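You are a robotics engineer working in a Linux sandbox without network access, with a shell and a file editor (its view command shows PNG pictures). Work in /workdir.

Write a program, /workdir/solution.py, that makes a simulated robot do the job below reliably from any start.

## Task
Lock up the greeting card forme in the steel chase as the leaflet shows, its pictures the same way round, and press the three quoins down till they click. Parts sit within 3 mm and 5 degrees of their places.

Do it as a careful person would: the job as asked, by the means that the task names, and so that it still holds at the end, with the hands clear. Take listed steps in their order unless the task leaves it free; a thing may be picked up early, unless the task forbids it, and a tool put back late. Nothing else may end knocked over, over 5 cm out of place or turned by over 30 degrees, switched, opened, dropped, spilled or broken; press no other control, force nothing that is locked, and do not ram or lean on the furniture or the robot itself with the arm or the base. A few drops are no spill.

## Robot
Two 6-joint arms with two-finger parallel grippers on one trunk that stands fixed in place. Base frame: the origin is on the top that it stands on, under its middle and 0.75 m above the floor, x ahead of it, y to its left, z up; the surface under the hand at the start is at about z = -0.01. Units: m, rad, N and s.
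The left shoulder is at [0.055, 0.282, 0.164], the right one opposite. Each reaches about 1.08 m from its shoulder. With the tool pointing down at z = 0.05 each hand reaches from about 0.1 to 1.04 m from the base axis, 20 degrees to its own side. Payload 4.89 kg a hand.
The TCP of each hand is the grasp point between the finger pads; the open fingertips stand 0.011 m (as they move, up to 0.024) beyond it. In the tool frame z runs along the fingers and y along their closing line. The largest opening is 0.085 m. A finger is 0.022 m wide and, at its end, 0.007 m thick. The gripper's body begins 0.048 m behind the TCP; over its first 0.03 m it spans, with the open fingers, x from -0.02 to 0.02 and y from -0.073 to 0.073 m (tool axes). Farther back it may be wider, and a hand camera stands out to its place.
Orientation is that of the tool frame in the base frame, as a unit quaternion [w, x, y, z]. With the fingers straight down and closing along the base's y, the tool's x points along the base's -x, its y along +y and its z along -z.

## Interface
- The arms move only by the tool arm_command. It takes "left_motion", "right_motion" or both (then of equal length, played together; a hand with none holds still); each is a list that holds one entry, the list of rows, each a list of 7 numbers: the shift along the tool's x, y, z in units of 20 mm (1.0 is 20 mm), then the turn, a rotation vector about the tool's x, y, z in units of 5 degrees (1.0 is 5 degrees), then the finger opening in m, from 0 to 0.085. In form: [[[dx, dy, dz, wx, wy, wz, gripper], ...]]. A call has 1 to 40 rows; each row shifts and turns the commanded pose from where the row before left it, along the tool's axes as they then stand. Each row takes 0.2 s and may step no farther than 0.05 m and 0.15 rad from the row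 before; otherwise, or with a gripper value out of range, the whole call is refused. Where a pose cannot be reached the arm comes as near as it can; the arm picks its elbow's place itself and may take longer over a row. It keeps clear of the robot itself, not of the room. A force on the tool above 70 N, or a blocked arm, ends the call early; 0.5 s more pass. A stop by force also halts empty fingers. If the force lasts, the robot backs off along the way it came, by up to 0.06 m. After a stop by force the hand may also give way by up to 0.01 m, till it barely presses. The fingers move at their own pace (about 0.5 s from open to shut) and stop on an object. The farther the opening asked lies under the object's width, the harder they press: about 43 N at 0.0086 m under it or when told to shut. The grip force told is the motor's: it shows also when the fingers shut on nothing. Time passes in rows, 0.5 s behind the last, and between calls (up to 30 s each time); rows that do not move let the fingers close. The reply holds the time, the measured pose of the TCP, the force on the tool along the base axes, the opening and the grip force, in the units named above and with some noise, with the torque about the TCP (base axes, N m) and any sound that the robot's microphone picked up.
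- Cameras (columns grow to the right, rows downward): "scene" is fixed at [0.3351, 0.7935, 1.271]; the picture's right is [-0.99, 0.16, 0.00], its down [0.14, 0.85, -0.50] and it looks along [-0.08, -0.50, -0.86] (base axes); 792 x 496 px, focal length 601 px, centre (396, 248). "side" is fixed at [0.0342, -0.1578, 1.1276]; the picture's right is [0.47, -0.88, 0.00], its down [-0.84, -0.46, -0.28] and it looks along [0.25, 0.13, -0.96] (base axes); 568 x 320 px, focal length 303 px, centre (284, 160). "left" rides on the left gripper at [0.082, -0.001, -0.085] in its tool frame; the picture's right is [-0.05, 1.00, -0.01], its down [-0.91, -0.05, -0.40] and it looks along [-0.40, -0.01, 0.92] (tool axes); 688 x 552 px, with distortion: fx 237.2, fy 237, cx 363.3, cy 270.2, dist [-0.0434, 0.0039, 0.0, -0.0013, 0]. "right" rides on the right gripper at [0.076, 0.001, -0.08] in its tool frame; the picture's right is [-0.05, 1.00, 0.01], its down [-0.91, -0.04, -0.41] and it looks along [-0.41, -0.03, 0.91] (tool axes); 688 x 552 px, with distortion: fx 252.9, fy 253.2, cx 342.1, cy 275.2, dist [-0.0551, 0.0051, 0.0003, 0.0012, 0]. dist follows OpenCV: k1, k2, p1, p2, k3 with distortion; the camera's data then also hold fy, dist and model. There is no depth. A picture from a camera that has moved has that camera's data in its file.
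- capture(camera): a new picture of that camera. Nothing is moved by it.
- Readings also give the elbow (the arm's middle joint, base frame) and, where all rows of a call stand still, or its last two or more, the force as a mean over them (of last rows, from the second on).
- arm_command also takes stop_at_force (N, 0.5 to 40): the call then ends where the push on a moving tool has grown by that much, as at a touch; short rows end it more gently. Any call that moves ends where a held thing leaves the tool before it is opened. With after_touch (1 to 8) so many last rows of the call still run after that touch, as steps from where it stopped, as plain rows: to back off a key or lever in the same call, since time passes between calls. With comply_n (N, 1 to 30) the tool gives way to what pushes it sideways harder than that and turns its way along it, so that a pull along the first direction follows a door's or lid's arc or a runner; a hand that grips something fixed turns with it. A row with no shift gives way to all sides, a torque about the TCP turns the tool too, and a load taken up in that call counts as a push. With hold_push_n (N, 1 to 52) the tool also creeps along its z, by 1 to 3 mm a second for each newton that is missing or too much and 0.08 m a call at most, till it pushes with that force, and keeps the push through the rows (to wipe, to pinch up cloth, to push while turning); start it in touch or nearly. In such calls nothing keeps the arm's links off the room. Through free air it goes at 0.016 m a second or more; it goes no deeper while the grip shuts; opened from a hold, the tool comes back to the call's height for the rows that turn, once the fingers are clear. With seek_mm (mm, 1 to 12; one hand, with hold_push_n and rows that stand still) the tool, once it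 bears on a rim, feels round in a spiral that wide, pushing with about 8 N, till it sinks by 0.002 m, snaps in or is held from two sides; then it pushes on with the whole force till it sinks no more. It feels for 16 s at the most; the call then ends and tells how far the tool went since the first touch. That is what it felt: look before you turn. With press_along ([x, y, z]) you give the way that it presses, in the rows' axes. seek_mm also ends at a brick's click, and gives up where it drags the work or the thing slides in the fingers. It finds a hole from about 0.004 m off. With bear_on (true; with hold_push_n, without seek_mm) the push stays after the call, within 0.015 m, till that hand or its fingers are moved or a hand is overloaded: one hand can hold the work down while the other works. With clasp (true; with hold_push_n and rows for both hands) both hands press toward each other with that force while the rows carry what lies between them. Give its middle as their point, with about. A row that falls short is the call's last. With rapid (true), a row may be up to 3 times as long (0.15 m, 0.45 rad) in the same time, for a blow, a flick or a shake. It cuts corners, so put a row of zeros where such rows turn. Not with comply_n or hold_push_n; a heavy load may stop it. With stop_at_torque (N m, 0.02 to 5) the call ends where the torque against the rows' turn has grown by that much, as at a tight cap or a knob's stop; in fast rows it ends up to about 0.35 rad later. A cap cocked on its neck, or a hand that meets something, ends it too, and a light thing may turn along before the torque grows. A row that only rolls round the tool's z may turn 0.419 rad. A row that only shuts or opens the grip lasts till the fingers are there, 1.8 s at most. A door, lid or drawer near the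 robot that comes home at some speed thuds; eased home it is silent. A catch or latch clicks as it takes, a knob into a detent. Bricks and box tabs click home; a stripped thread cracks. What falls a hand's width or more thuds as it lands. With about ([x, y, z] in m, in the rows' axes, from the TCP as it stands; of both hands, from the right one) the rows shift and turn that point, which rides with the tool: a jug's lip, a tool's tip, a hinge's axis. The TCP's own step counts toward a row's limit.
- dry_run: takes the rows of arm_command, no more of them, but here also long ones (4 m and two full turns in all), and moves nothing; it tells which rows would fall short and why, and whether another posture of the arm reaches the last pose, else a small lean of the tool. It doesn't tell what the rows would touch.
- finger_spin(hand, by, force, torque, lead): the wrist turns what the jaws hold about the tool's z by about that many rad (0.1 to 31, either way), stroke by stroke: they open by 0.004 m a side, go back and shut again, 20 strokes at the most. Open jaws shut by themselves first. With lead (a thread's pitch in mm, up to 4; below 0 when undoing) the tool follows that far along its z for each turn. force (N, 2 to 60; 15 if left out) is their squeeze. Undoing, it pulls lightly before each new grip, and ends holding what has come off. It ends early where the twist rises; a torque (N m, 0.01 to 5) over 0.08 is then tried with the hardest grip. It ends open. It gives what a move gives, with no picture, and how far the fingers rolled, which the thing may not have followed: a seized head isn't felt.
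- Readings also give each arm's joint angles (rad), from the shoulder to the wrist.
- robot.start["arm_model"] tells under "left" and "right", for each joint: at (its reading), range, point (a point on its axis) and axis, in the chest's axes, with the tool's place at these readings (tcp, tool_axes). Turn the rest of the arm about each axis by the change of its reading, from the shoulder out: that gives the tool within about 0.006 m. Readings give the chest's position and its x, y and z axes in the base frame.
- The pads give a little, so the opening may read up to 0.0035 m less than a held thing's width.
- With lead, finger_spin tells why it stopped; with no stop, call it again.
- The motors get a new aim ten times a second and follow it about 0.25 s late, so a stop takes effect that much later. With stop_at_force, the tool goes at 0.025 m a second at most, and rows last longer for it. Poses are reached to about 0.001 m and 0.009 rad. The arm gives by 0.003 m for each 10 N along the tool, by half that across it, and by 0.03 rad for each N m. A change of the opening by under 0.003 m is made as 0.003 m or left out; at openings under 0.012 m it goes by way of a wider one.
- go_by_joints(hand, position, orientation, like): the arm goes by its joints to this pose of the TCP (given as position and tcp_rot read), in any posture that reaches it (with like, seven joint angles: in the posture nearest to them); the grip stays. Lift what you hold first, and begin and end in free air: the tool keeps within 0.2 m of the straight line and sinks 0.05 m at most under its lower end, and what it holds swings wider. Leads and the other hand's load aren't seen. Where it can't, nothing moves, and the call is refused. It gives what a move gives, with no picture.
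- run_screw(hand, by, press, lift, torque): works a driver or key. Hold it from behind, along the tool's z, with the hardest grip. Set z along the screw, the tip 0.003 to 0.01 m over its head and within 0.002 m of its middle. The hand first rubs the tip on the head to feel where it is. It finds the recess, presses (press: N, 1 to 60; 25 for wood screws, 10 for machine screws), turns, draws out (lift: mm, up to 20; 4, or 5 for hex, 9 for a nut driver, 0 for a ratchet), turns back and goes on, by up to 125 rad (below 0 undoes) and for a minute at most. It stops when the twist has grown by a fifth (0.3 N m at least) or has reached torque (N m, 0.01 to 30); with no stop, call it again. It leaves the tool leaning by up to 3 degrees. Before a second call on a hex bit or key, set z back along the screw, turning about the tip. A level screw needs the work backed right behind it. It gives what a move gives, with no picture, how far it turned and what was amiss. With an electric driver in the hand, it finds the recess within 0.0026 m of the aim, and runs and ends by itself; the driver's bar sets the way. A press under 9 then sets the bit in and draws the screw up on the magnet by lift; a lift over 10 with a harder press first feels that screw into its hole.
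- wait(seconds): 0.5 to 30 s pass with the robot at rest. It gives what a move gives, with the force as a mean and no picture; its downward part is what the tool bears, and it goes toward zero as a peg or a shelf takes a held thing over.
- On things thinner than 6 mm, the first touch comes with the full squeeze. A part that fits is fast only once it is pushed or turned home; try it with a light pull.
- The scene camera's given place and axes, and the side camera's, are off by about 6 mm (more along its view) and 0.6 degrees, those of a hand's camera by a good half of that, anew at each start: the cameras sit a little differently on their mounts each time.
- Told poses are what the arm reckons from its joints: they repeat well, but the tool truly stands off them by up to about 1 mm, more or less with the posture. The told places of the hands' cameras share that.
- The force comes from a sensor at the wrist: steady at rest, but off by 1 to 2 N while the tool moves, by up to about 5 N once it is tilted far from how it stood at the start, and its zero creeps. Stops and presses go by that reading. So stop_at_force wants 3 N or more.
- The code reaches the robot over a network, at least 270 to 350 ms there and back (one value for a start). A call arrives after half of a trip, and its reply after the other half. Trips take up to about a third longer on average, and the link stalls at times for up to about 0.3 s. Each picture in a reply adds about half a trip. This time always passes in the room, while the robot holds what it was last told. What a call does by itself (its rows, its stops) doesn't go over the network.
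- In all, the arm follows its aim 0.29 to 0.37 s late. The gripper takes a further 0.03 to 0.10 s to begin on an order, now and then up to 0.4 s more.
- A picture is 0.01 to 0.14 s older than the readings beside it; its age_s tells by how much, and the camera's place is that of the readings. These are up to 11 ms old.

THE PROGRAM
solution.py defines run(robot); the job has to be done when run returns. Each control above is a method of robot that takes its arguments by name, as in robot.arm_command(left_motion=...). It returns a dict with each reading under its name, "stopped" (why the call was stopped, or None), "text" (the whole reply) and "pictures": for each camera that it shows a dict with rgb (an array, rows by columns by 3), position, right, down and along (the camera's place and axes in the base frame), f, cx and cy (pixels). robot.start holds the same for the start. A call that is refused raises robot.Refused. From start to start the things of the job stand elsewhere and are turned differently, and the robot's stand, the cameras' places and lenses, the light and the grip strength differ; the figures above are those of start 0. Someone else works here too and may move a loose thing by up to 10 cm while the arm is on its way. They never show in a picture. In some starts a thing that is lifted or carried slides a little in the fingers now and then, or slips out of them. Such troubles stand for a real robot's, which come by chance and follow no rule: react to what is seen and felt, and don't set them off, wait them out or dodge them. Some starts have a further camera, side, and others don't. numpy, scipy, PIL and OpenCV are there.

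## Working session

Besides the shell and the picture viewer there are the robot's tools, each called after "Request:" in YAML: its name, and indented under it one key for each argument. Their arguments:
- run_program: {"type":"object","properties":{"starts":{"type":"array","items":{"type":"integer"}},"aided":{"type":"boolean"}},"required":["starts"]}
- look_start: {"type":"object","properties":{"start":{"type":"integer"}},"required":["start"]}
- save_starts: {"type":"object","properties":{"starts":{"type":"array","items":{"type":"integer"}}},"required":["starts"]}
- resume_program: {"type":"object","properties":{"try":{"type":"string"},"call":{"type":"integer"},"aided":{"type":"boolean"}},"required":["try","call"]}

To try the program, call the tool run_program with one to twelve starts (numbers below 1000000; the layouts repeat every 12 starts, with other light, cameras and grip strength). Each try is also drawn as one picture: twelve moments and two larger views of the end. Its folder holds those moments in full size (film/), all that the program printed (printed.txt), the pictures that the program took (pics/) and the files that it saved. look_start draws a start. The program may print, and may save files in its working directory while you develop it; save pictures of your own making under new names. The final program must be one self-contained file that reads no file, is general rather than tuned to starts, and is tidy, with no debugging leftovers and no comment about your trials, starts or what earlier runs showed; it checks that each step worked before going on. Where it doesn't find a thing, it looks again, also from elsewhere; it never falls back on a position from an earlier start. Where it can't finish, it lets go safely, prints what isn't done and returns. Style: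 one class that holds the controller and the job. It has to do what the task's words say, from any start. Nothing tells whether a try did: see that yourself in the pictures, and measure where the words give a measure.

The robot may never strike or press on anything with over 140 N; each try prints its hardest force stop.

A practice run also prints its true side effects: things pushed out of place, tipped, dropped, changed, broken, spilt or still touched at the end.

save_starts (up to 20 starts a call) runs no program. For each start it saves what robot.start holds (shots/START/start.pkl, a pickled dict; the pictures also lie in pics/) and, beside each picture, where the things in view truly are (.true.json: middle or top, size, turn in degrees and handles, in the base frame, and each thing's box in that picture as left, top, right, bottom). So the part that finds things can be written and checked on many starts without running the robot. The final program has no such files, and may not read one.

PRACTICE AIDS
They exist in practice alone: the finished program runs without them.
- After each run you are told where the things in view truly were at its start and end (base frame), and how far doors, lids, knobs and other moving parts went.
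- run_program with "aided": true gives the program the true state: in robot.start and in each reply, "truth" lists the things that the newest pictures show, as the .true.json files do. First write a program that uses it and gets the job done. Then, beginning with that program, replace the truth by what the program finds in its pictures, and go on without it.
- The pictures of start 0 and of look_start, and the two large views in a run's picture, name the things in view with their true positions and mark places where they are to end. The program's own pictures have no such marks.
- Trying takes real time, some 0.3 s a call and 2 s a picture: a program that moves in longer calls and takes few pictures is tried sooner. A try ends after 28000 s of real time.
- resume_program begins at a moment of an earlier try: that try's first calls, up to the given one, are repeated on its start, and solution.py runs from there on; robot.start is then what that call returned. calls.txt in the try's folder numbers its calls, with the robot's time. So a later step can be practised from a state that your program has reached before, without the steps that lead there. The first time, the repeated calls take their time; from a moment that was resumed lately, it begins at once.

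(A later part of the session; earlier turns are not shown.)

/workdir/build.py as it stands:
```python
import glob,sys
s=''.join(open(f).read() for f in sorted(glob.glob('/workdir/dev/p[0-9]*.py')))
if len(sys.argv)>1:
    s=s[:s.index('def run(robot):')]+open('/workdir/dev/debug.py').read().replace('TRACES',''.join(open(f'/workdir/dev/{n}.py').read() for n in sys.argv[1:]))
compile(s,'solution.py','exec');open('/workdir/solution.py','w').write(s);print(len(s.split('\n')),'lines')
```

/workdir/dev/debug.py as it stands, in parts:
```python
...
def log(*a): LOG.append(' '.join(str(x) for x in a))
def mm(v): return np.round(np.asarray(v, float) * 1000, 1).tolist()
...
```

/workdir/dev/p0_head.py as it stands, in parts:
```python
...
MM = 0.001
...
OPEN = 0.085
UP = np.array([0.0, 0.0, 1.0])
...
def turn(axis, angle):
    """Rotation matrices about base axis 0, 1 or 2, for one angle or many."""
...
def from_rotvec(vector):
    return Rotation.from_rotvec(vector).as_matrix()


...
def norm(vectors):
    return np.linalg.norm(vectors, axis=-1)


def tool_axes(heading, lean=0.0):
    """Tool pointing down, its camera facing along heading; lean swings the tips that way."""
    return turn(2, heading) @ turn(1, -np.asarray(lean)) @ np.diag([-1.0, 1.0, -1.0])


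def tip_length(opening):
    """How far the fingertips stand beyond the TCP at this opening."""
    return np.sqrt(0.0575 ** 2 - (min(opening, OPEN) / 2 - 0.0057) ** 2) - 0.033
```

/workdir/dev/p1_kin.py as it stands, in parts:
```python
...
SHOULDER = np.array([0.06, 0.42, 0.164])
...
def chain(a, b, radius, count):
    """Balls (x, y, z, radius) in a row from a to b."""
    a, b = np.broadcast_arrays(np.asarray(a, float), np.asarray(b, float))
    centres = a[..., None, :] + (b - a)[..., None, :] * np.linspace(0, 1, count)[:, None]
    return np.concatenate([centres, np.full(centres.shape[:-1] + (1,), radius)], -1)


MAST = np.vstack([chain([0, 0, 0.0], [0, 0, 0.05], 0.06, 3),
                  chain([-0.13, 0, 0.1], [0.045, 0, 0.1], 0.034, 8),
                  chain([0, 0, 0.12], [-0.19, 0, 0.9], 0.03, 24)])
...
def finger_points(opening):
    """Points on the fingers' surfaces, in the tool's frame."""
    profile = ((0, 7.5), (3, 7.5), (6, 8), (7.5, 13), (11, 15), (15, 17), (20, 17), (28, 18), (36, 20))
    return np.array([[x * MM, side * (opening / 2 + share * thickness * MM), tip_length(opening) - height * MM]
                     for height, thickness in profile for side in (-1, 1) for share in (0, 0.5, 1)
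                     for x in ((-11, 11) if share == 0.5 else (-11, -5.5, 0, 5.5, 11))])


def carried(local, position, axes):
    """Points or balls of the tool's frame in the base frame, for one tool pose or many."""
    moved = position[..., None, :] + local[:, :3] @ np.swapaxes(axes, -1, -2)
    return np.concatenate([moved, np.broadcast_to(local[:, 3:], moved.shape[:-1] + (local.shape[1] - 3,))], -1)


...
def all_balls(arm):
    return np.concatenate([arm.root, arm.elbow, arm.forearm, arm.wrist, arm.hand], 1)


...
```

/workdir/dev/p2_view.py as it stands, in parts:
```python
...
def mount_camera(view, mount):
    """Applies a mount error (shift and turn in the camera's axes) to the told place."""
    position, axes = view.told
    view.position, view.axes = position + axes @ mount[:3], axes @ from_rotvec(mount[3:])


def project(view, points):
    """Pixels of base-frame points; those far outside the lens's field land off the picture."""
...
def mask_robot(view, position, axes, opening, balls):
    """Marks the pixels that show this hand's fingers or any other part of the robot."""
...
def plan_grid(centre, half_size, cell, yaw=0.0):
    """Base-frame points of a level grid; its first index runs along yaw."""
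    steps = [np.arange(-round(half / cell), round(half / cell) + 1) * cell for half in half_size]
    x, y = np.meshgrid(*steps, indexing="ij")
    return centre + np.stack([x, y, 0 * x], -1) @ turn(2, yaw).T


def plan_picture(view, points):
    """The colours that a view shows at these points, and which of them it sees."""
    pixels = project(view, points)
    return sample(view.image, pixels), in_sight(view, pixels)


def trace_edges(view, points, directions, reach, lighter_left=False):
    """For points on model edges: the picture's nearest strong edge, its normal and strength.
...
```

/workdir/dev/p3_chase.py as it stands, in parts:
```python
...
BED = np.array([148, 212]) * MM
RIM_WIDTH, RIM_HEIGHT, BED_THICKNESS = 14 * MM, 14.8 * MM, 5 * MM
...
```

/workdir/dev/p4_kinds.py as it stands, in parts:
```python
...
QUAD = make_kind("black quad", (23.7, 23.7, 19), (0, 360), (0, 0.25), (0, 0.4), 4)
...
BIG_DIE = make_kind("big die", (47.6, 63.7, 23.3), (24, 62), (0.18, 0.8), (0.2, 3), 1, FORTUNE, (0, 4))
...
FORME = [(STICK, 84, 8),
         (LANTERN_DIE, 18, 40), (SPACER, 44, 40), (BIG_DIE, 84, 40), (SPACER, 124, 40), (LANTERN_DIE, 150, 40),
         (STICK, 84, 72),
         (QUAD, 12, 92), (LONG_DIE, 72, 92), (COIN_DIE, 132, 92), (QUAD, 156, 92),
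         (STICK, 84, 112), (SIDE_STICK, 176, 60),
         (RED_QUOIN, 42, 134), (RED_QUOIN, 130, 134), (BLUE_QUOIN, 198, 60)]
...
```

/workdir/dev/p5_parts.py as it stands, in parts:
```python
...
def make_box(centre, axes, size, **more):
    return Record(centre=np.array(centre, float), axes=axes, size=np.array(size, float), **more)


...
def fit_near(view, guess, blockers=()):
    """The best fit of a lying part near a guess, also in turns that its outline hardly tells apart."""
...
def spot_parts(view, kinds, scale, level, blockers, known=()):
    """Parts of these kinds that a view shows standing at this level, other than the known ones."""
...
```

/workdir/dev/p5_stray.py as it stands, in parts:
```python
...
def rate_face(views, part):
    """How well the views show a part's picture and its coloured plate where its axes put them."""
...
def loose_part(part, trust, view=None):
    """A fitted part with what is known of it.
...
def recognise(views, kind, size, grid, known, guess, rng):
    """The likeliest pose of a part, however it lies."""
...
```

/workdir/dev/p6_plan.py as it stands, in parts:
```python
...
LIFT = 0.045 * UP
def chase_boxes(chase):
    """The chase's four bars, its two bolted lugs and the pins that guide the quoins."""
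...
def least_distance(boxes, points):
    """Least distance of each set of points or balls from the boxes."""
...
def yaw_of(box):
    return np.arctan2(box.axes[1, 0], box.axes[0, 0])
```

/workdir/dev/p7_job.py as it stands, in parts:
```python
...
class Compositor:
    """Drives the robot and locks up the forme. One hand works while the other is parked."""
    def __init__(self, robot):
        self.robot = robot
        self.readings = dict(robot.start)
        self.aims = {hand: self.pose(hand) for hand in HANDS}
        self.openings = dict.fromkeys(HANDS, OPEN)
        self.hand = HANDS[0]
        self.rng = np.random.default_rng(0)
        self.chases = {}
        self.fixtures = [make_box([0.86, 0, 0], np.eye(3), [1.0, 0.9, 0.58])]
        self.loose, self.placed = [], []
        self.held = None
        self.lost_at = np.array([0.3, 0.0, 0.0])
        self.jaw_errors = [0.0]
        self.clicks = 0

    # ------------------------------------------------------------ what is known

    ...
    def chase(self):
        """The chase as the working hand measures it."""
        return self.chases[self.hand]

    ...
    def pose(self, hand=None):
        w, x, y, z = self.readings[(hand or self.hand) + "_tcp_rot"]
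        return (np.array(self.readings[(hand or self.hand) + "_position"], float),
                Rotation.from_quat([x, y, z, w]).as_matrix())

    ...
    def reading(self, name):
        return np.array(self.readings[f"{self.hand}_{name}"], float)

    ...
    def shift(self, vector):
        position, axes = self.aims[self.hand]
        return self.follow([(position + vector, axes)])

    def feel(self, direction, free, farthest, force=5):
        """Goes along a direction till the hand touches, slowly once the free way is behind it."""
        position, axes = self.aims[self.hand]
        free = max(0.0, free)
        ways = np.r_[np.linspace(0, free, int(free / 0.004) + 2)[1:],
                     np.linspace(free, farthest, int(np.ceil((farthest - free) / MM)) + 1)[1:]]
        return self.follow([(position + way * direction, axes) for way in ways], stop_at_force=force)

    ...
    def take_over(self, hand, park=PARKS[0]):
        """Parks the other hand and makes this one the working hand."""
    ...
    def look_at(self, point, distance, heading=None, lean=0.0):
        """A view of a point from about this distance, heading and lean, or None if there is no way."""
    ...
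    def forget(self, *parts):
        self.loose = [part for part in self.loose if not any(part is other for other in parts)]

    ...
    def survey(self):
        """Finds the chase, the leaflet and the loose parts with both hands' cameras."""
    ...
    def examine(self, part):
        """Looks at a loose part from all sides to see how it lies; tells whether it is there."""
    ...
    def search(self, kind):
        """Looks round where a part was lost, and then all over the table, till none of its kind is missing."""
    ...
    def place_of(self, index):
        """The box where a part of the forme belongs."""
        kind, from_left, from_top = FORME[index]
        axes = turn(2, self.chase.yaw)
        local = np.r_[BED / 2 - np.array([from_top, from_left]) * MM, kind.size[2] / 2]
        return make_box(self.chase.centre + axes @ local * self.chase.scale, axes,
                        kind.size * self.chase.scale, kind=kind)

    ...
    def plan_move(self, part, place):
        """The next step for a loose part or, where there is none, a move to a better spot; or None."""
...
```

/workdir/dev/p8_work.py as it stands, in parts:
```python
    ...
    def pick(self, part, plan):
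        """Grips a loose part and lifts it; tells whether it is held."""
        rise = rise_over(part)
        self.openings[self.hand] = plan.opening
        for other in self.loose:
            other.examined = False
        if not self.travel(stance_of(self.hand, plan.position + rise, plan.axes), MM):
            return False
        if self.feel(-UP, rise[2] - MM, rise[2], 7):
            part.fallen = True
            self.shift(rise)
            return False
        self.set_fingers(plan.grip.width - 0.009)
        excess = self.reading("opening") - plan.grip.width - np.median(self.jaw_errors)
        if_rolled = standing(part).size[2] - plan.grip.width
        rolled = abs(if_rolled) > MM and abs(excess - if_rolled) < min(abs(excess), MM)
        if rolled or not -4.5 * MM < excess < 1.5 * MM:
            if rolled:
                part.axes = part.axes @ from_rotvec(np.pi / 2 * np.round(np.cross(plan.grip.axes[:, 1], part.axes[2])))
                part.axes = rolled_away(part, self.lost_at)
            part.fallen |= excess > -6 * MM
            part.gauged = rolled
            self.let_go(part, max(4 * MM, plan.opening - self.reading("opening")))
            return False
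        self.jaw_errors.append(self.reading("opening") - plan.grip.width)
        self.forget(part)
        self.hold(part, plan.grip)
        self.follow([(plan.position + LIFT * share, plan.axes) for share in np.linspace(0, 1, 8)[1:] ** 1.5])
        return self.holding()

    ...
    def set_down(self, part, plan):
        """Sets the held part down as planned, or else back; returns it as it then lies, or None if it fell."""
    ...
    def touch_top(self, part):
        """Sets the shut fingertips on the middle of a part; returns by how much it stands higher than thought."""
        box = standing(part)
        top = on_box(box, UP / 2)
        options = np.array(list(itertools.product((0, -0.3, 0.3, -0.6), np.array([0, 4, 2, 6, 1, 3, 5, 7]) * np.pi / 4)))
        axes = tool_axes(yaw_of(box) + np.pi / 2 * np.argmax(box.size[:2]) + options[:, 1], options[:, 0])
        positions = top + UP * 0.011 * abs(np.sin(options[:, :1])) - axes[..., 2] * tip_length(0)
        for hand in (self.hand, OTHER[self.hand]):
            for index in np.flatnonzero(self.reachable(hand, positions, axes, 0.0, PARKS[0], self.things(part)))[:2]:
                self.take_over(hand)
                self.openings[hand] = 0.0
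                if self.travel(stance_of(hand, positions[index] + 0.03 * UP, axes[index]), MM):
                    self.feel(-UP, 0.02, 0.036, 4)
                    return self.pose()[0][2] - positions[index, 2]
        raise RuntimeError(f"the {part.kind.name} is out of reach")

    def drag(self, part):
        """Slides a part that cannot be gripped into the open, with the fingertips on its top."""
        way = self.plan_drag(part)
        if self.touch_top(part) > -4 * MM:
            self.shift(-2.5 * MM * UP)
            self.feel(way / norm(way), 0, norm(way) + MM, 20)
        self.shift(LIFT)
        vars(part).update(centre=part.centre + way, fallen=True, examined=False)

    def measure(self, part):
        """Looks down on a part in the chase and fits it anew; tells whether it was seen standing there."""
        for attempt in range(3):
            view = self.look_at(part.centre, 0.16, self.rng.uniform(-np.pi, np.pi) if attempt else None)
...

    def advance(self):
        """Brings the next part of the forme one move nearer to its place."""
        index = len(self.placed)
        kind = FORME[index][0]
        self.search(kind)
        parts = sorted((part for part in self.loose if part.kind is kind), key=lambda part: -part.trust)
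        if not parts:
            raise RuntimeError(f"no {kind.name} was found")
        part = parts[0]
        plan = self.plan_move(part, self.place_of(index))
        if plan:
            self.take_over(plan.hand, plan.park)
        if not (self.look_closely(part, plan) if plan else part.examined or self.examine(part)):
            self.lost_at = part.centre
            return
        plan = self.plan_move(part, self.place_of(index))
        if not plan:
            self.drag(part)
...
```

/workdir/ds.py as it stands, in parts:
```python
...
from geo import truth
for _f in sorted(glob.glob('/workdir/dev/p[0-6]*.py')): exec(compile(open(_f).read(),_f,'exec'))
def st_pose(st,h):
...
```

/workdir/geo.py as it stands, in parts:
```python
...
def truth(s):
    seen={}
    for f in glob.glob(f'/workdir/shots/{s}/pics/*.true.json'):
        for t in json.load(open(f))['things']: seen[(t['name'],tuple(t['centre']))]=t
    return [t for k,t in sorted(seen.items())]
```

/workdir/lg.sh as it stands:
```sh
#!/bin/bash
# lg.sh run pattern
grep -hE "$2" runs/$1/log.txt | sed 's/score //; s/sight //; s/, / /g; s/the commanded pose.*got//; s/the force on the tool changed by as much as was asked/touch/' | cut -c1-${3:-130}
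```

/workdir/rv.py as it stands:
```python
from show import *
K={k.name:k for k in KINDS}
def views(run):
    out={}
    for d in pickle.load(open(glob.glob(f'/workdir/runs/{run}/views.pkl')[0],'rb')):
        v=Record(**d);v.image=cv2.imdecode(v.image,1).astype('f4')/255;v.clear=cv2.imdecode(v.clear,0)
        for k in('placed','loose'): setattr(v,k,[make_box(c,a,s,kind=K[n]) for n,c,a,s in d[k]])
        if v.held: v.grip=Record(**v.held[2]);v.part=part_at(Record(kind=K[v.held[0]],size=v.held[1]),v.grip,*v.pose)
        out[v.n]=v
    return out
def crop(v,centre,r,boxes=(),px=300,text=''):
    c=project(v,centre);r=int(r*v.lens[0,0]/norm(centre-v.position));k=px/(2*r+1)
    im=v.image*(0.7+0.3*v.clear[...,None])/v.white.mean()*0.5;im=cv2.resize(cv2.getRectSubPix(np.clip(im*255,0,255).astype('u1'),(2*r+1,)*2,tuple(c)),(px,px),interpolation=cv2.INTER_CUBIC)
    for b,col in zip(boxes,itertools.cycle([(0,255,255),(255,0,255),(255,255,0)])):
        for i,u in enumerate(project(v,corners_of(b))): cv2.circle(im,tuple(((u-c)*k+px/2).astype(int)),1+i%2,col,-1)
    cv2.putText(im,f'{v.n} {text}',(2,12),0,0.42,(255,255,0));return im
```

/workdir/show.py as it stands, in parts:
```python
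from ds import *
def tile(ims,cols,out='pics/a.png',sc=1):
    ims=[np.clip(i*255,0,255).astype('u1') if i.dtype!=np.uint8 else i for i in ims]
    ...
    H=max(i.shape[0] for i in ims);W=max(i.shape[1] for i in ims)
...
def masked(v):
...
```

View /workdir/pics/a.png

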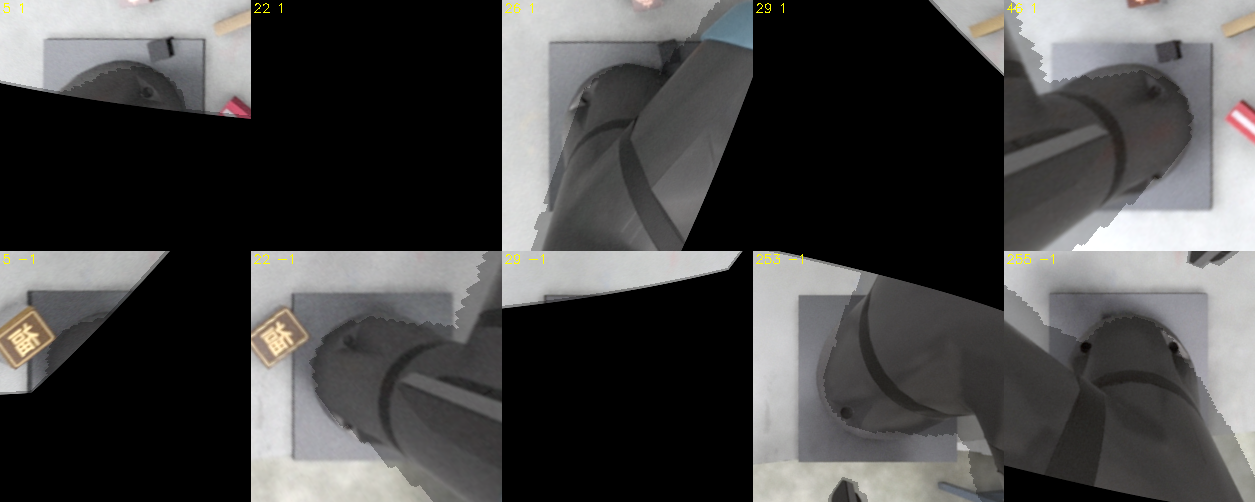

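```bash
cd /workdir && export OMP_NUM_THREADS=1 && cat geo.py | cut -c1-200; python - <<'E'
from ds import *
for s in range(20):
    T=truth(s);lv=np.median([t['foot_top_z'][0] for t in T])
    near=[(t['name'],t['centre'][:2]) for t in T if t['centre'][0]<0.18 and abs(t['centre'][1])>0.3]
    xs=np.array([t['centre'][:2] for t in T])
    print(s,len(T),lv,xs.min(0),xs.max(0),near)
E
```

```text
import numpy as np, cv2, json, pickle
def KD(c):
    K=np.array([[c['f'],0,c['cx']],[0,c.get('fy',c['f']),c['cy']],[0,0,1.]])
    return K,np.array(c.get('dist',[0]*5),float)
def RC(c): return np.array([c['right'],c['down'],c['along']],float).T
def rays(c,uv):
    K,D=KD(c); n=cv2.undistortPoints(np.array(uv,float).reshape(-1,1,2),K,D).reshape(-1,2)
    d=np.c_[n,np.ones(len(n))]@RC(c).T
    return d/np.linalg.norm(d,axis=1,keepdims=True)
def onz(c,uv,z):
    d=rays(c,uv);p=np.array(c['position']);return p+d*((z-p[2])/d[:,2:3])
def proj(c,P):
    K,D=KD(c); q=(np.array(P,float).reshape(-1,3)-c['position'])@RC(c)
    return cv2.projectPoints(q,np.zeros(3),np.zeros(3),K,D)[0].reshape(-1,2)
def tri(obs):
    A=np.zeros((3,3));b=np.zeros(3)
    for c,uv in obs:
        d=rays(c,[uv])[0];M=np.eye(3)-np.outer(d,d);A+=M;b+=M@np.array(c['position'])
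    return np.linalg.solve(A,b)
def load(path):
    c=json.load(open(path.replace('.png','.json')));c['rgb']=cv2.imread(path)[:,:,::-1].copy()
    for k in('position','right','down','along'): c[k]=np.array(c[k])
    return c
import glob
def truth(s):
    seen={}
    for f in glob.glob(f'/workdir/shots/{s}/pics/*.true.json'):
        for t in json.load(open(f))['things']: seen[(t['name'],tuple(t['centre']))]=t
    return [t for k,t in sorted(seen.items())]
0 16 -0.01 [ 0.101 -0.478] [0.5   0.461] []
1 16 -0.009 [-0.073 -0.389] [0.545 0.289] [('copper lantern die', [0.165, -0.361]), ('green spacer', [-0.073, -0.347]), ('green spacer', [0.133, -0.31])]
2 16 -0.006 [ 0.065 -0.456] [0.418 0.403] [('black quad', [0.15, 0.371])]
3 16 -0.006 [-0.001 -0.508] [0.45 0.36] [('red spring quoin', [0.154, -0.494])]
4 16 -0.002 [ 0.037 -0.328] [0.552 0.568] []
5 16 -0.004 [ 0.02  -0.483] [0.516 0.305] []
6 16 -0.009 [ 0.134 -0.456] [0.465 0.349] []
7 16 -0.01 [ 0.03  -0.518] [0.448 0.295] []
8 16 -0.008 [ 0.045 -0.582] [0.463 0.344] [('black quad', [0.098, -0.306])]
9 16 -0.009 [ 0.12  -0.432] [0.53  0.458] []
10 16 -0.003 [ 0.053 -0.331] [0.485 0.46 ] []
11 16 -0.006 [ 0.108 -0.559] [0.516 0.315] []
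12 16 -0.01 [ 0.101 -0.478] [0.5   0.461] []
13 16 -0.009 [-0.073 -0.389] [0.545 0.289] [('copper lantern die', [0.165, -0.361]), ('green spacer', [-0.073, -0.347]), ('green spacer', [0.133, -0.31])]
14 16 -0.006 [ 0.065 -0.456] [0.418 0.403] [('black quad', [0.15, 0.371])]
15 16 -0.006 [-0.001 -0.508] [0.45 0.36] [('red spring quoin', [0.154, -0.494])]
16 16 -0.002 [ 0.037 -0.328] [0.552 0.568] []
17 16 -0.004 [ 0.02  -0.483] [0.516 0.305] []
18 16 -0.009 [ 0.134 -0.456] [0.465 0.349] []
19 16 -0.01 [ 0.03  -0.518] [0.448 0.295] []
```

```bash
cd /workdir && export OMP_NUM_THREADS=1 && sed -n 120,140p runs/017_start14/calls.txt | cut -c1-230; python - <<'E'
from rv import *
V=views('017_start14')
print([(n,v.hand[0]) for n,v in V.items() if 118<n<165])
p=[p for p in V[124].loose if p.kind is BIG_DIE][0];print(p.centre,np.degrees(yaw_of(p)))
print(V[124].pose[0],V[124].pose[1].round(2))
ims=[crop(V[n],p.centre,0.1,[p],px=400) for n in (124,145,147) if n in V]
tile(ims,3)
E
```

```text
120 341.4 s arm_command
121 344.4 s arm_command
122 353.7 s arm_command
123 357.3 s arm_command
124 357.6 s capture
125 360.2 s arm_command
126 364.0 s arm_command
127 365.9 s arm_command
128 368.4 s arm_command
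129 372.2 s arm_command
130 373.7 s arm_command
131 376.6 s arm_command
132 377.9 s arm_command
133 381.7 s arm_command
134 383.2 s arm_command
135 384.8 s arm_command
136 387.3 s arm_command
137 388.6 s arm_command
138 390.8 s arm_command
139 391.2 s capture
140 392.9 s arm_command
[(119, 'r'), (124, 'l'), (139, 'l'), (141, 'l'), (143, 'l'), (145, 'l'), (147, 'l'), (150, 'l'), (162, 'l')]
[ 0.10878879 -0.29630631  0.00481595] 38.09615670595874
[ 0.112  -0.2941  0.0855] [[ 0.76  0.62 -0.19]
 [ 0.6  -0.79 -0.15]
 [-0.25  0.   -0.97]]
```

View /workdir/pics/a.png

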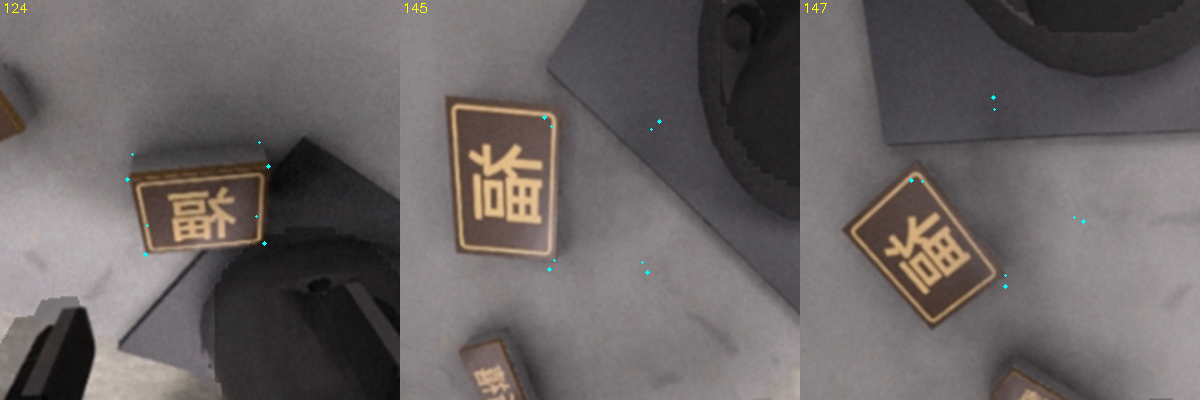

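```bash
cd /workdir && export OMP_NUM_THREADS=1 && cat > t9.py <<'E'
from rv import *
for run in ('017_start14','017_start0','017_start6','017_start11'):
  V=views(run)
  for sd in (1,-1):
    x=np.array([0.16,0.32,0.512,-0.04,0.002])
    def pts(x):
        t=np.linspace(0.08,0.92,15)[:,None]
        c=np.array([[x[0],x[1]*sd,x[4]],[x[0],x[2]*sd,x[4]],[x[3],x[2]*sd,x[4]],[x[3],x[1]*sd,x[4]]])
        P=np.vstack([a+(b-a)*t for a,b in zip(c,np.roll(c,-1,0))]);D=np.repeat(np.roll(c,-1,0)-c,15,0);D/=norm(D)[:,None]
        return P,D,np.repeat([[1,0,0],[0,sd,0],[-1,0,0],[0,-sd,0]],15,0)
    for reach in (5,3):
        P,D,N=pts(x);obs=[]
        for v in V.values():
            if v.chase is None: continue
            f,nn,st=trace_edges(v,P,D,reach);ok=(st>0.04)&(((v.position-P)*N).sum(1)<0)
            if ok.sum()>3: obs.append((v,f,nn,ok))
        if not obs: break
        r=least_squares(lambda y:np.concatenate([((project(v,pts(y)[0])-f)*nn).sum(1)[ok] for v,f,nn,ok in obs]+[(y-x)*100]),x,loss='soft_l1',f_scale=0.5,x_scale=0.001);x=r.x
    print(run,sd,(x*1000).round(1),len(obs),sum(ok.reshape(4,-1).sum(1) for *_,ok in obs))
E
python t9.py
```

```text
017_start14 1 [160.  323.8 514.7 -42.8   1.7] 3 [ 0 25  8  5]
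017_start14 -1 [ 1.591e+02  3.227e+02  5.155e+02 -4.310e+01  1.000e-01] 14 [53 30 88 16]
017_start0 1 [ 1.585e+02  3.229e+02  5.159e+02 -4.460e+01  3.000e-01] 14 [20 28 65  9]
017_start0 -1 [158.8 323.7 515.6 -44.    0.9] 6 [ 5 14 29 14]
017_start6 1 [160.  320.  513.2 -41.    3.3] 3 [ 0 21  9  0]
017_start6 -1 [ 1.604e+02  3.233e+02  5.157e+02 -4.170e+01  5.000e-01] 6 [25 25  8  4]
017_start11 1 [160.  319.2 517.5 -43.7  -1.2] 4 [ 0 16 18  0]
017_start11 -1 [159.9 323.8 516.4 -42.    0.6] 31 [53 83 78 88]
```

```bash
cd /workdir && export OMP_NUM_THREADS=1 && cp -r dev old/dev_ctx3 && time python off.py
```

```text
0:  1r3.5 6l7.5 9r5.0 11l5.8 12l5.2 t=23
1:  0l2.8 1l5.0 2l2.7 4l2.8 6l4.0 11l4.8 12l4.2 t=17
2:  1l4.0 3l3.0 7l7.7 REST[0.34 0.35 0.  ] 11l4.8 12r4.7 13r3.0 t=14
3:  8r3.4 11r4.8 12r4.2 13l5.0p0.4 REST[ 0.32 -0.47  0.  ] t=16
4:  11l5.8 12l4.5 14l3.3 t=17
5:  7r5.0 8l3.0 11l4.8 12l4.9 t=17
6:  11r4.8 12r3.4 t=15
7:  3r2.8 5r3.3 7l3.0 9r4.0 11r5.8 12r4.5 t=22
8:  0r3.8 7r4.5 9r4.0 10r3.5 11r4.8 12l5.0 13r3.5 t=16
9:  1l4.7 7r4.9 11r4.8 12r4.5 15r4.7 REST[ 0.33 -0.39  0.  ] t=9
10:  2l4.0 4l3.6 8r3.2 11r5.8 12r5.2 13r3.0 14r3.0 t=22
11:  5r2.9 11l4.8 12l3.4 t=15
real	1m42.967s
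user	3m20.868s
sys	0m1.686s
```

```bash
cd /workdir && cat dev/peek.py | cut -c1-250; wc dev/slips.py; for s in 6 11 0; do ./lg.sh 017_start$s 'lower|find_slot' 60 | awk '{printf "%s %s %s %s %s| ", $3,$4,$5,$6,$7}'; echo; done; ./lg.sh 017_start0 '.' 100 | awk '$1>440 && $1<525'
```

```text
def work(s):
    for h in HANDS: print(h, s.stance(h).round(3), mm(s.pose(h)[0]), s.readings[h + '_joint angles'], s.readings[h + '_elbow'])
    p = s.robot.capture(camera='scene')['pictures']['scene']; cv2.imwrite('peek.png', p['rgb'][..., ::-1])
Compositor.work = work
  32  216 1875 dev/slips.py
lower short -0.0  | lower short 0.0  | lower short -0.1  | lower short 0.5  | lower short -0.6  | lower short 2.8  | lower short -0.2  | lower short -0.8  | lower short -0.1  | lower short -0.1  | lower short -1.3  | lower LOST   | lower short 0.3  | lower short -0.2  | lower short 0.6  | find_slot True [0.1 0.1 0.6]| lower LOST   | lower short -0.2  | find_slot True [0.7 0.3 -0.2]| lower short 1.1  | find_slot True [0.2 0.2 1.1]| 
lower short 0.7  | lower short 1.2  | lower short -0.6  | lower short -0.0  | lower short -0.2  | lower short -0.2  | lower short 1.2  | lower short 0.1  | lower short 0.5  | lower short -0.6  | lower short -1.1  | lower short -0.7  | lower short -0.2  | lower short 0.1  | find_slot True [0.2 -0.4 0.1]| lower short 0.1  | find_slot True [-0.1 0.2 0.1]| lower short 10.8  | find_slot True [-0.0 0.3 0.9]| 
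lower short 0.7  | lower short 0.2  | lower short 0.2  | lower short 0.8  | lower short -0.3  | lower short 0.4  | lower short -0.3  | lower short -0.5  | lower short -0.1  | lower short 0.6  | lower LOST   | lower short -1.2  | lower short 0.0  | lower short 0.9  | lower short -0.0  | lower short 2.1  | find_slot True [0.0 -0.0 2.1]| lower short 2.1  | find_slot True [0.6 0.4 2.1]| lower short 12.7  | find_slot True [0.8 0.1 0.4]| 
 444 r push 1 True [2.0 -23.4] 
 448 r push 0 True [3.1 -23.4] 
 450 r measure True 0.65 0.54 at [-37.3 -1.7] yaw -0.1 
 450 r seat 11 False [1.7 -24.3] 
 456 r shifted SHIFTED [] 
 467 l locate exam long stick at [268.4 -22.7 4.0] up [-0.  0.  1.] e0.42 c0.62 f0.50 n5 
 467 l look_closely long stick True [268.4 -22.7 4.0] 0.98 cost 8.6 
 471 l pick True open-width 0.3 rolled False 
 475 l lower short 0.9 
 479 l measure True 0.67 0.75 at [-45.6 -6.8] yaw 0.5 
 483 l push 1 True [-6.5 1.4] 
 487 l push 0 True [2.8 1.4] 
 489 l measure True 0.66 0.65 at [-37.4 23.0] yaw -0.1 
 489 l seat 11 True [1.6 0.4] 
 491 l look_closely side stick True [498.6 322.1 -1.0] 0.92 cost 5.2 
 495 l pick True open-width -0.1 rolled False 
 498 l lower short -0.0 
 502 l measure True 0.91 1.00 at [3.2 -83.8] yaw 0.5 
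 506 l push 1 True [-11.2 1.6] 
 510 l push 0 True [1.8 1.6] 
 512 l measure True 0.91 1.00 at [15.0 -71.6] yaw 0.2 
 512 l seat 12 True [0.6 0.3] 
 518 l shifted SHIFTED [] 
 520 l look_closely red quoin True [461.6 -324.4 0.1] 0.98 cost 1.7 
 524 l pick True open-width -0.2 rolled False 
```

```bash
cd /workdir && export OMP_NUM_THREADS=1; ./lg.sh 017_start0 '.' 100 | awk '$1>385 && $1<444'; python - <<'E'
from rv import *
V=views('017_start0')
N=[n for n in V if 400<n<468];print(N)
v=V[N[0]];c=v.chase.centre
ims=[]
for n in (N[0],N[1],450,454):
    v=V[n];g=plan_grid(v.chase.centre+0.017*UP,(0.11,0.13),0.0006,v.chase.yaw)[::-1,::-1]
    im,ok=plan_picture(v,g);im=np.uint8(np.clip(im/v.white*0.55*(0.7+0.3*ok[...,None]),0,1)*255).copy();cv2.putText(im,f'{n}',(2,12),0,0.42,(255,255,0));ims.append(im)
tile(ims,4,sc=0.8)
E
```

```text
 398 r locate exam long stick at [184.3 170.0 -1.2] up [ 0. -0.  1.] e0.63 c0.91 f0.50 n5 
 398 r look_closely long stick True [184.3 170.0 -1.2] 1.33 cost 5.3 (4s)
 402 r pick True open-width -0.1 rolled False 
 405 r lower short 0.0 
 409 r measure True 0.64 0.75 at [-44.8 -8.5] yaw 0.6 
 412 r push 1 False [-5.8 -31.1] 
 417 r push 0 True [3.2 -31.1] 
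 419 r measure True 0.65 0.54 at [-37.4 -8.5] yaw 0.0 
 423 r push 1 False [1.6 -31.1] 
 427 r push 0 True [3.1 -31.1] 
 429 r measure True 0.66 0.58 at [-37.3 -8.6] yaw -0.0 
 432 r push 1 False [1.7 -31.2] 
 436 r push 0 True [3.1 -31.2] 
 438 r measure True 0.66 0.56 at [-37.0 -8.7] yaw 0.2 
[409, 419, 429, 438, 450, 452, 454, 456, 459, 461, 463, 465, 467]
```

View /workdir/pics/a.png

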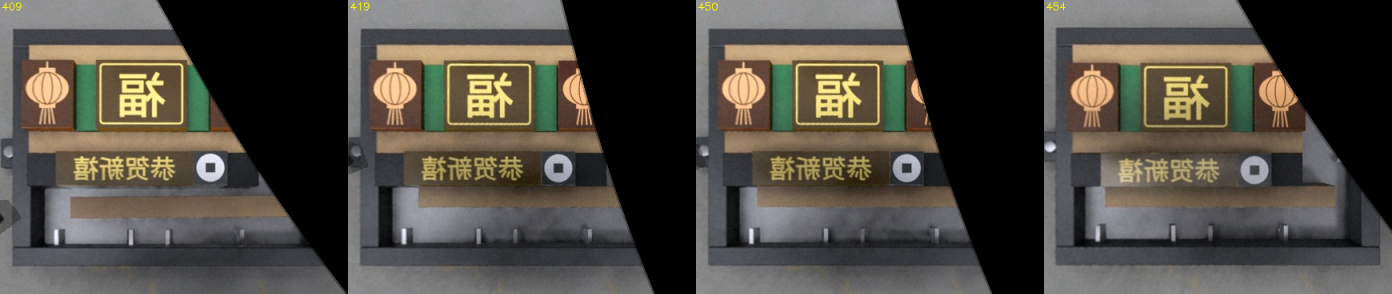

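```bash
cd /workdir && export OMP_NUM_THREADS=1; sed -n 1,14p dev/p3_chase.py; cat > t10.py <<'E'
from rv import *
V=views('017_start0');v=V[419];ch=v.chase;print(ch.scale)
ax=turn(2,ch.yaw)
kind,fl,ft=FORME[11]
place=make_box(ch.centre+ax@np.r_[BED/2-np.array([ft,fl])*MM,kind.size[2]/2]*ch.scale,ax,kind.size*ch.scale,kind=kind)
for xy in ([-44.8,-8.5],[-37.4,-8.5]):
  part=make_box(ch.centre+ax@np.r_[np.array(xy)*MM,kind.size[2]/2*ch.scale],ax,place.size,kind=kind)
  if xy[0]>-40:
    for n in (419,429,438):
        f=fit_near(V[n],part,v.placed);print(n,((f.centre-ch.centre)@ax*1000).round(1))
  axis=1;ahead,across=ax[:,1],ax[:,0];lead=2.5*MM;way=(place.centre-part.centre)@ahead;boxes=v.placed+chase_boxes(ch)
  for height in (7,10,12,14):
    o=[]
    for aside in np.arange(-8,9,2)*MM:
        axes = from_rotvec(0.28 * np.cross(ahead, UP)) @ tool_axes(np.arctan2(ahead[1], ahead[0]) + np.pi / 2)
        tip = part.centre - ahead * (place.size[axis] / 2 + lead) + across * aside + UP * (height*MM - part.size[2] / 2)
        position = tip - axes @ [0, -np.sign(axes[:, 1] @ ahead) * OPEN / 2, tip_length(OPEN)]
        o.append(least_distance(boxes, carried(finger_points(OPEN), np.linspace(position, position + way * ahead, 4), axes)).min())
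    print(height,(np.array(o)*1000).round(1))
E
python t10.py; sed -n 409,446p runs/017_start0/calls.txt | awk '{printf "%s:%s ", $1,$2}'
```

```text
# ---------------------------------------------------------------- the chase
# Chase frame: origin in the middle of its bed, x toward the leaflet's top, y to its left.
# Its measures, and those of the parts, are multiplied by a scale that is found on the spot.

BED = np.array([148, 212]) * MM
RIM_WIDTH, RIM_HEIGHT, BED_THICKNESS = 14 * MM, 14.8 * MM, 5 * MM


def spot_chase(views):
    """Rough place of the dark frame with a light bed, and how well it fits."""
    cell = 4 * MM
    grid = plan_grid(np.array([0.32, 0, 0.014]), (0.34, 0.55), cell)
    total, count = 0, 0
    for view in views:
1.026831675234549
7 [-2.7 -2.7 -2.7 -2.7 -2.7 -2.7 -2.7 -2.7 -2.7]
10 [-1.6 -1.6 -1.6 -1.6 -1.6 -1.6 -1.6 -1.6 -1.6]
12 [0.4 0.4 0.4 0.4 0.4 0.4 0.4 0.4 0.4]
14 [2.4 2.4 2.4 2.4 2.4 2.4 2.4 2.4 2.4]
419 [-37.4  -8.5   8.7]
429 [-37.3  -8.6   8.7]
438 [-37.3  -8.7   8.7]
7 [-2.7 -2.7 -2.7 -2.7 -2.7 -2.7 -2.7 -2.7 -2.7]
10 [-1.6 -1.6 -1.6 -1.6 -1.6 -1.6 -1.6 -1.6 -1.6]
12 [0.4 0.4 0.4 0.4 0.4 0.4 0.4 0.4 0.4]
14 [2.4 2.4 2.4 2.4 2.4 2.4 2.4 2.4 2.4]
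409:1104.5 410:1107.6 411:1110.5 412:1112.1 413:1115.5 414:1116.8 415:1119.6 416:1122.7 417:1124.4 418:1126.2 419:1126.5 420:1130.7 421:1132.1 422:1135.0 423:1136.6 424:1140.0 425:1142.8 426:1145.5 427:1147.0 428:1148.8 429:1149.2 430:1153.4 431:1156.4 432:1157.9 433:1161.3 434:1164.0 435:1166.6 436:1168.1 437:1169.9 438:1170.3 439:1174.6 440:1175.9 441:1177.3 442:1180.0 443:1181.8 444:1183.3 445:1186.8 446:1189.5 
```

```bash
cd /workdir && export OMP_NUM_THREADS=1; cat > ed.py <<'E'
def sub(f, a, b):
    p='/workdir/dev/'+f+'.py'; s=open(p).read()
    assert s.count(a)==1, (f, s.count(a), a)
    open(p,'w').write(s.replace(a,b))
E
python - <<'E'
from ed import sub
sub('p1_kin','''                  chain([0, 0, 0.12], [-0.19, 0, 0.9], 0.03, 24)])
''','''                  chain([0, 0, 0.12], [-0.19, 0, 0.9], 0.03, 24)])
FLANGES = np.array([[SHOULDER[0], side * SHOULDER[1], -0.03, 0.085] for side in (-1, 1)])
''')
sub('p7_job','''        mask_robot(view, *self.pose(), self.reading("opening"), np.vstack([MAST, own.root[0], all_balls(other)[0]]))
''','''        mask_robot(view, *self.pose(), self.reading("opening"),
                   np.vstack([MAST, FLANGES, own.root[0], all_balls(other)[0]]))
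''')
sub('p5_parts','''def on_box(box, shares):''','''PLATES = [make_box([SHOULDER[0], side * SHOULDER[1], -0.004], np.eye(3), [0.201, 0.193, 0.008]) for side in (-1, 1)]


def covered_depth(points):
    """How far points lie below the top of the plates that the arms are mounted on."""
    over = (abs(np.stack([points[..., 0], abs(points[..., 1])], -1) - SHOULDER[:2]) < PLATES[0].size[:2] / 2).all(-1)
    return np.maximum(0, -points[..., 2]) * over


def on_box(box, shares):''')
sub('p5_parts','''    directions = np.repeat(np.c_[along, np.zeros(4)], 12, 0)
''','''    foot[:, 2] += covered_depth(on_box(part, foot)) / part.size[2]
    directions = np.repeat(np.c_[along, np.zeros(4)], 12, 0)
''')
sub('p5_stray','''    for box in known:
        corners = np.int32''','''    for box in known + PLATES:
        corners = np.int32''')
sub('p5_stray','''    sums = 0
''','''    corners[..., 2] += covered_depth(corners)
    sums = 0
''')
sub('p5_stray','''            part.face = rate_face(views, part)
''','''            part.face = rate_face(views, part)
            part.evidence = part.edges + max(0.0, part.face - 0.7)
''')
sub('p5_stray','''    Gauged: the jaws have told which face is up.
''','''    Gauged: the jaws have told which face is up. Misses: how often the fingers have not found it there.
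''')
sub('p5_stray','gauged=False, clicked=False)','gauged=False, clicked=False, misses=0)')
sub('p7_job','seen.edges < 0.27','seen.evidence < 0.27')
sub('p7_job','part.edges < 0.24','part.evidence < 0.24')
sub('p7_job','self.loose, self.placed = [], []','self.loose, self.placed, self.phantoms = [], [], []')
sub('p7_job','''        fixed = self.fixtures + self.placed + chase_boxes(self.chase)
''','''        fixed = self.fixtures + self.placed + self.phantoms + chase_boxes(self.chase)
''')
sub('p7_job','before, decoys = list(self.loose), []','before, decoys = list(self.loose), []')
sub('p7_job','decoys=decoys)','decoys=decoys + self.phantoms)')
sub('p8_work','(7 * MM, 10 * MM, 12 * MM)):','np.array([7, 10, 12, 14]) * MM):')
E
cat > t11.py <<'E'
from rv import *
V=views('017_start14')
def remask(v):
    old=v.clear;mask_robot(v,*v.pose,v.opening,FLANGES);v.clear&=old;return v
ch=V[53].chase;lv=ch.centre[2]-BED_THICKNESS
for n in (5,26,46):
    v=remask(V[n]);mount_camera(v,V[22 if n<27 else 46].chase.mount)
    g=make_box([0.15,0.371,lv+0.0092],turn(2,np.radians(103)),QUAD.size*0.968,kind=QUAD);f=fit_near(v,g);print(n,round(f.score,2),round(f.sight,2),f.centre.round(4))
    print([(p.centre.round(3),round(p.score,2)) for p in spot_parts(v,[QUAD],ch.scale,lv,[])])
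rng=np.random.default_rng(0)
for ns,pt in (((5,26,46),[0.08,0.33]),((247,249,251),[0.14,-0.28]),((253,255,257,259,261),[0.08,-0.33])):
    grid=plan_grid(np.r_[pt,lv],(0.16,0.16),MM);known=[]
    for k in range(3):
        p=recognise([remask(V[n]) for n in ns],QUAD,QUAD.size*ch.scale,grid,known,None,rng);print(ns,p.centre.round(3),p.axes[2].round(2),round(p.edges,2),round(p.colour,2));known.append(p)
E
python t11.py
```

```text
5 0.0 0.0 [0.15   0.371  0.0022]
[(array([ 0.387, -0.151,  0.002]), np.float64(0.96)), (array([ 0.549, -0.223,  0.002]), np.float64(0.51)), (array([ 0.708, -0.045,  0.002]), np.float64(0.31)), (array([0.727, 0.083, 0.002]), np.float64(0.28)), (array([0.718, 0.036, 0.002]), np.float64(0.26)), (array([ 0.548, -0.072,  0.002]), np.float64(0.49)), (array([0.715, 0.025, 0.002]), np.float64(0.27)), (array([ 0.361, -0.108,  0.002]), np.float64(0.59)), (array([ 0.573, -0.182,  0.002]), np.float64(0.65))]
26 0.48 0.23 [0.15   0.3708 0.0022]
[(array([0.167, 0.37 , 0.002]), np.float64(0.14)), (array([0.043, 0.627, 0.002]), np.float64(0.32)), (array([0.164, 0.699, 0.002]), np.float64(0.37)), (array([0.109, 0.696, 0.002]), np.float64(0.25)), (array([-0.029,  0.667,  0.002]), np.float64(0.28)), (array([0.524, 0.74 , 0.002]), np.float64(0.4)), (array([0.475, 0.674, 0.002]), np.float64(0.18)), (array([0.227, 0.709, 0.002]), np.float64(0.25))]
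46 0.65 0.44 [0.1489 0.3707 0.0022]
[(array([0.149, 0.371, 0.002]), np.float64(0.65)), (array([0.191, 0.087, 0.002]), np.float64(0.31)), (array([0.147, 0.333, 0.002]), np.float64(0.27)), (array([0.222, 0.096, 0.002]), np.float64(0.26)), (array([0.188, 0.033, 0.002]), np.float64(0.15))]
(5, 26, 46) [0.148 0.371 0.001] [0. 0. 1.] 0.24 0.51
(5, 26, 46) [0.149 0.372 0.005] [-0.  0.  1.] 0.21 0.52
(5, 26, 46) [0.071 0.28  0.013] [ 0.56 -0.46  0.69] 0.47 0.0
(247, 249, 251) [ 0.218 -0.131  0.011] [-0.45 -0.34  0.82] 0.5 0.82
(247, 249, 251) [ 0.254 -0.127  0.011] [ 0.56 -0.46  0.69] 0.47 0.66
(247, 249, 251) [ 0.283 -0.147  0.011] [-0.8  -0.47  0.37] 0.41 0.67
(253, 255, 257, 259, 261) [-0.031 -0.433  0.006] [ 0.13 -0.11  0.99] 0.33 0.6
(253, 255, 257, 259, 261) [ 0.053 -0.179  0.011] [ 0.6  -0.55  0.58] 0.4 0.46
(253, 255, 257, 259, 261) [-0.031 -0.397  0.007] [0.17 0.14 0.98] 0.27 0.44
```

```bash
cd /workdir && export OMP_NUM_THREADS=1; python - <<'E'
from ed import sub
sub('p1_kin','''FLANGES = np.array([[SHOULDER[0], side * SHOULDER[1], -0.03, 0.085] for side in (-1, 1)])
''','''FLANGES = np.array([[SHOULDER[0] + 0.061 * np.cos(angle), side * SHOULDER[1] + 0.061 * np.sin(angle), 0.01, 0.016]
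                    for side in (-1, 1) for angle in np.radians(np.arange(0, 360, 15))])
''')
sub('p8_work','''            part.fallen |= excess > -6 * MM
''','''            part.fallen |= excess > -6 * MM
            part.misses += excess <= -6 * MM
''')
sub('p8_work','''returns by how much it stands higher than thought."""''','''returns by how much it stands higher than thought.

        Where no hand can reach it, the answer is minus infinity.
        """''')
sub('p8_work','''        raise RuntimeError(f"the {part.kind.name} is out of reach")
''','''        return -np.inf
''')
sub('p8_work','''            self.feel(way / norm(way), 0, norm(way) + MM, 20)
        self.shift(LIFT)
        vars(part).update(centre=part.centre + way, fallen=True, examined=False)
''','''            self.feel(way / norm(way), 0, norm(way) + MM, 20)
            part.centre = part.centre + way
        else:
            part.misses += 1
        self.shift(LIFT)
        part.fallen, part.examined = True, False
''')
sub('p8_work','''        self.search(kind)
        parts = sorted((part for part in self.loose if part.kind is kind), key=lambda part: -part.trust)
        if not parts:
            raise RuntimeError(f"no {kind.name} was found")
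        part = parts[0]
        plan =''','''        part = self.choose(kind)
        plan =''')
sub('p8_work','''    def advance(self):''','''    def choose(self, kind):
        """The surest loose part of a kind. What the fingers have missed twice counts only as a last resort."""
        self.phantoms += [part for part in self.loose if part.misses > 1]
        self.forget(*self.phantoms)
        while self.searches_left:
            self.search(kind)
            parts = [part for part in self.loose if part.kind is kind]
            if parts:
                return max(parts, key=lambda part: part.trust)
            self.phantoms = []
            self.searches_left -= 1
        raise RuntimeError(f"no {kind.name} was found within reach")

    def advance(self):''')
sub('p8_work','''        kind = FORME[index][0]
        part = self.choose(kind)
''','''        part = self.choose(FORME[index][0])
''')
sub('p7_job','''        self.clicks = 0
''','''        self.clicks = 0
        self.searches_left = 3
''')
E
cat > dev/quad.py <<'E'
def lock_up(s):
    s.survey(); log([(p.kind.name, mm(p.centre), p.trust) for p in s.loose if p.kind is QUAD])
    for hand, pt in (('left', [0.08, 0.33]), ('right', [0.08, 0.33]), ('right', [0.08, -0.33])):
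        s.take_over(hand); h = s.rng.uniform(-3, 3); log('WIDEVIEWS', s.robot.n)
        [s.look_at(np.r_[pt, s.level], 0.25, h + 2.1 * t, lean) for t, lean in enumerate((0, -0.35, -0.35))]
        if pt[1] > 0:
            p = loose_part(make_box([0.15, 0.371, s.level + 0.009], turn(2, 1.8), QUAD.size * s.chase.scale, kind=QUAD), 1.0)
            log('EXAMVIEWS', s.robot.n); s.examine(p)
    s.loose = [q for q in s.loose if q.kind is not QUAD or q.centre[1] < 0.3] + [p]; p.fallen = p.examined = True
    plan = s.plan_move(p, s.place_of(7))
    if plan:
        s.take_over(plan.hand, plan.park)
        s.pick(p, plan) and s.set_down(p, plan)
    return []
Compositor.lock_up = lock_up
E
python build.py traces quad
```

```text
1965 lines
```

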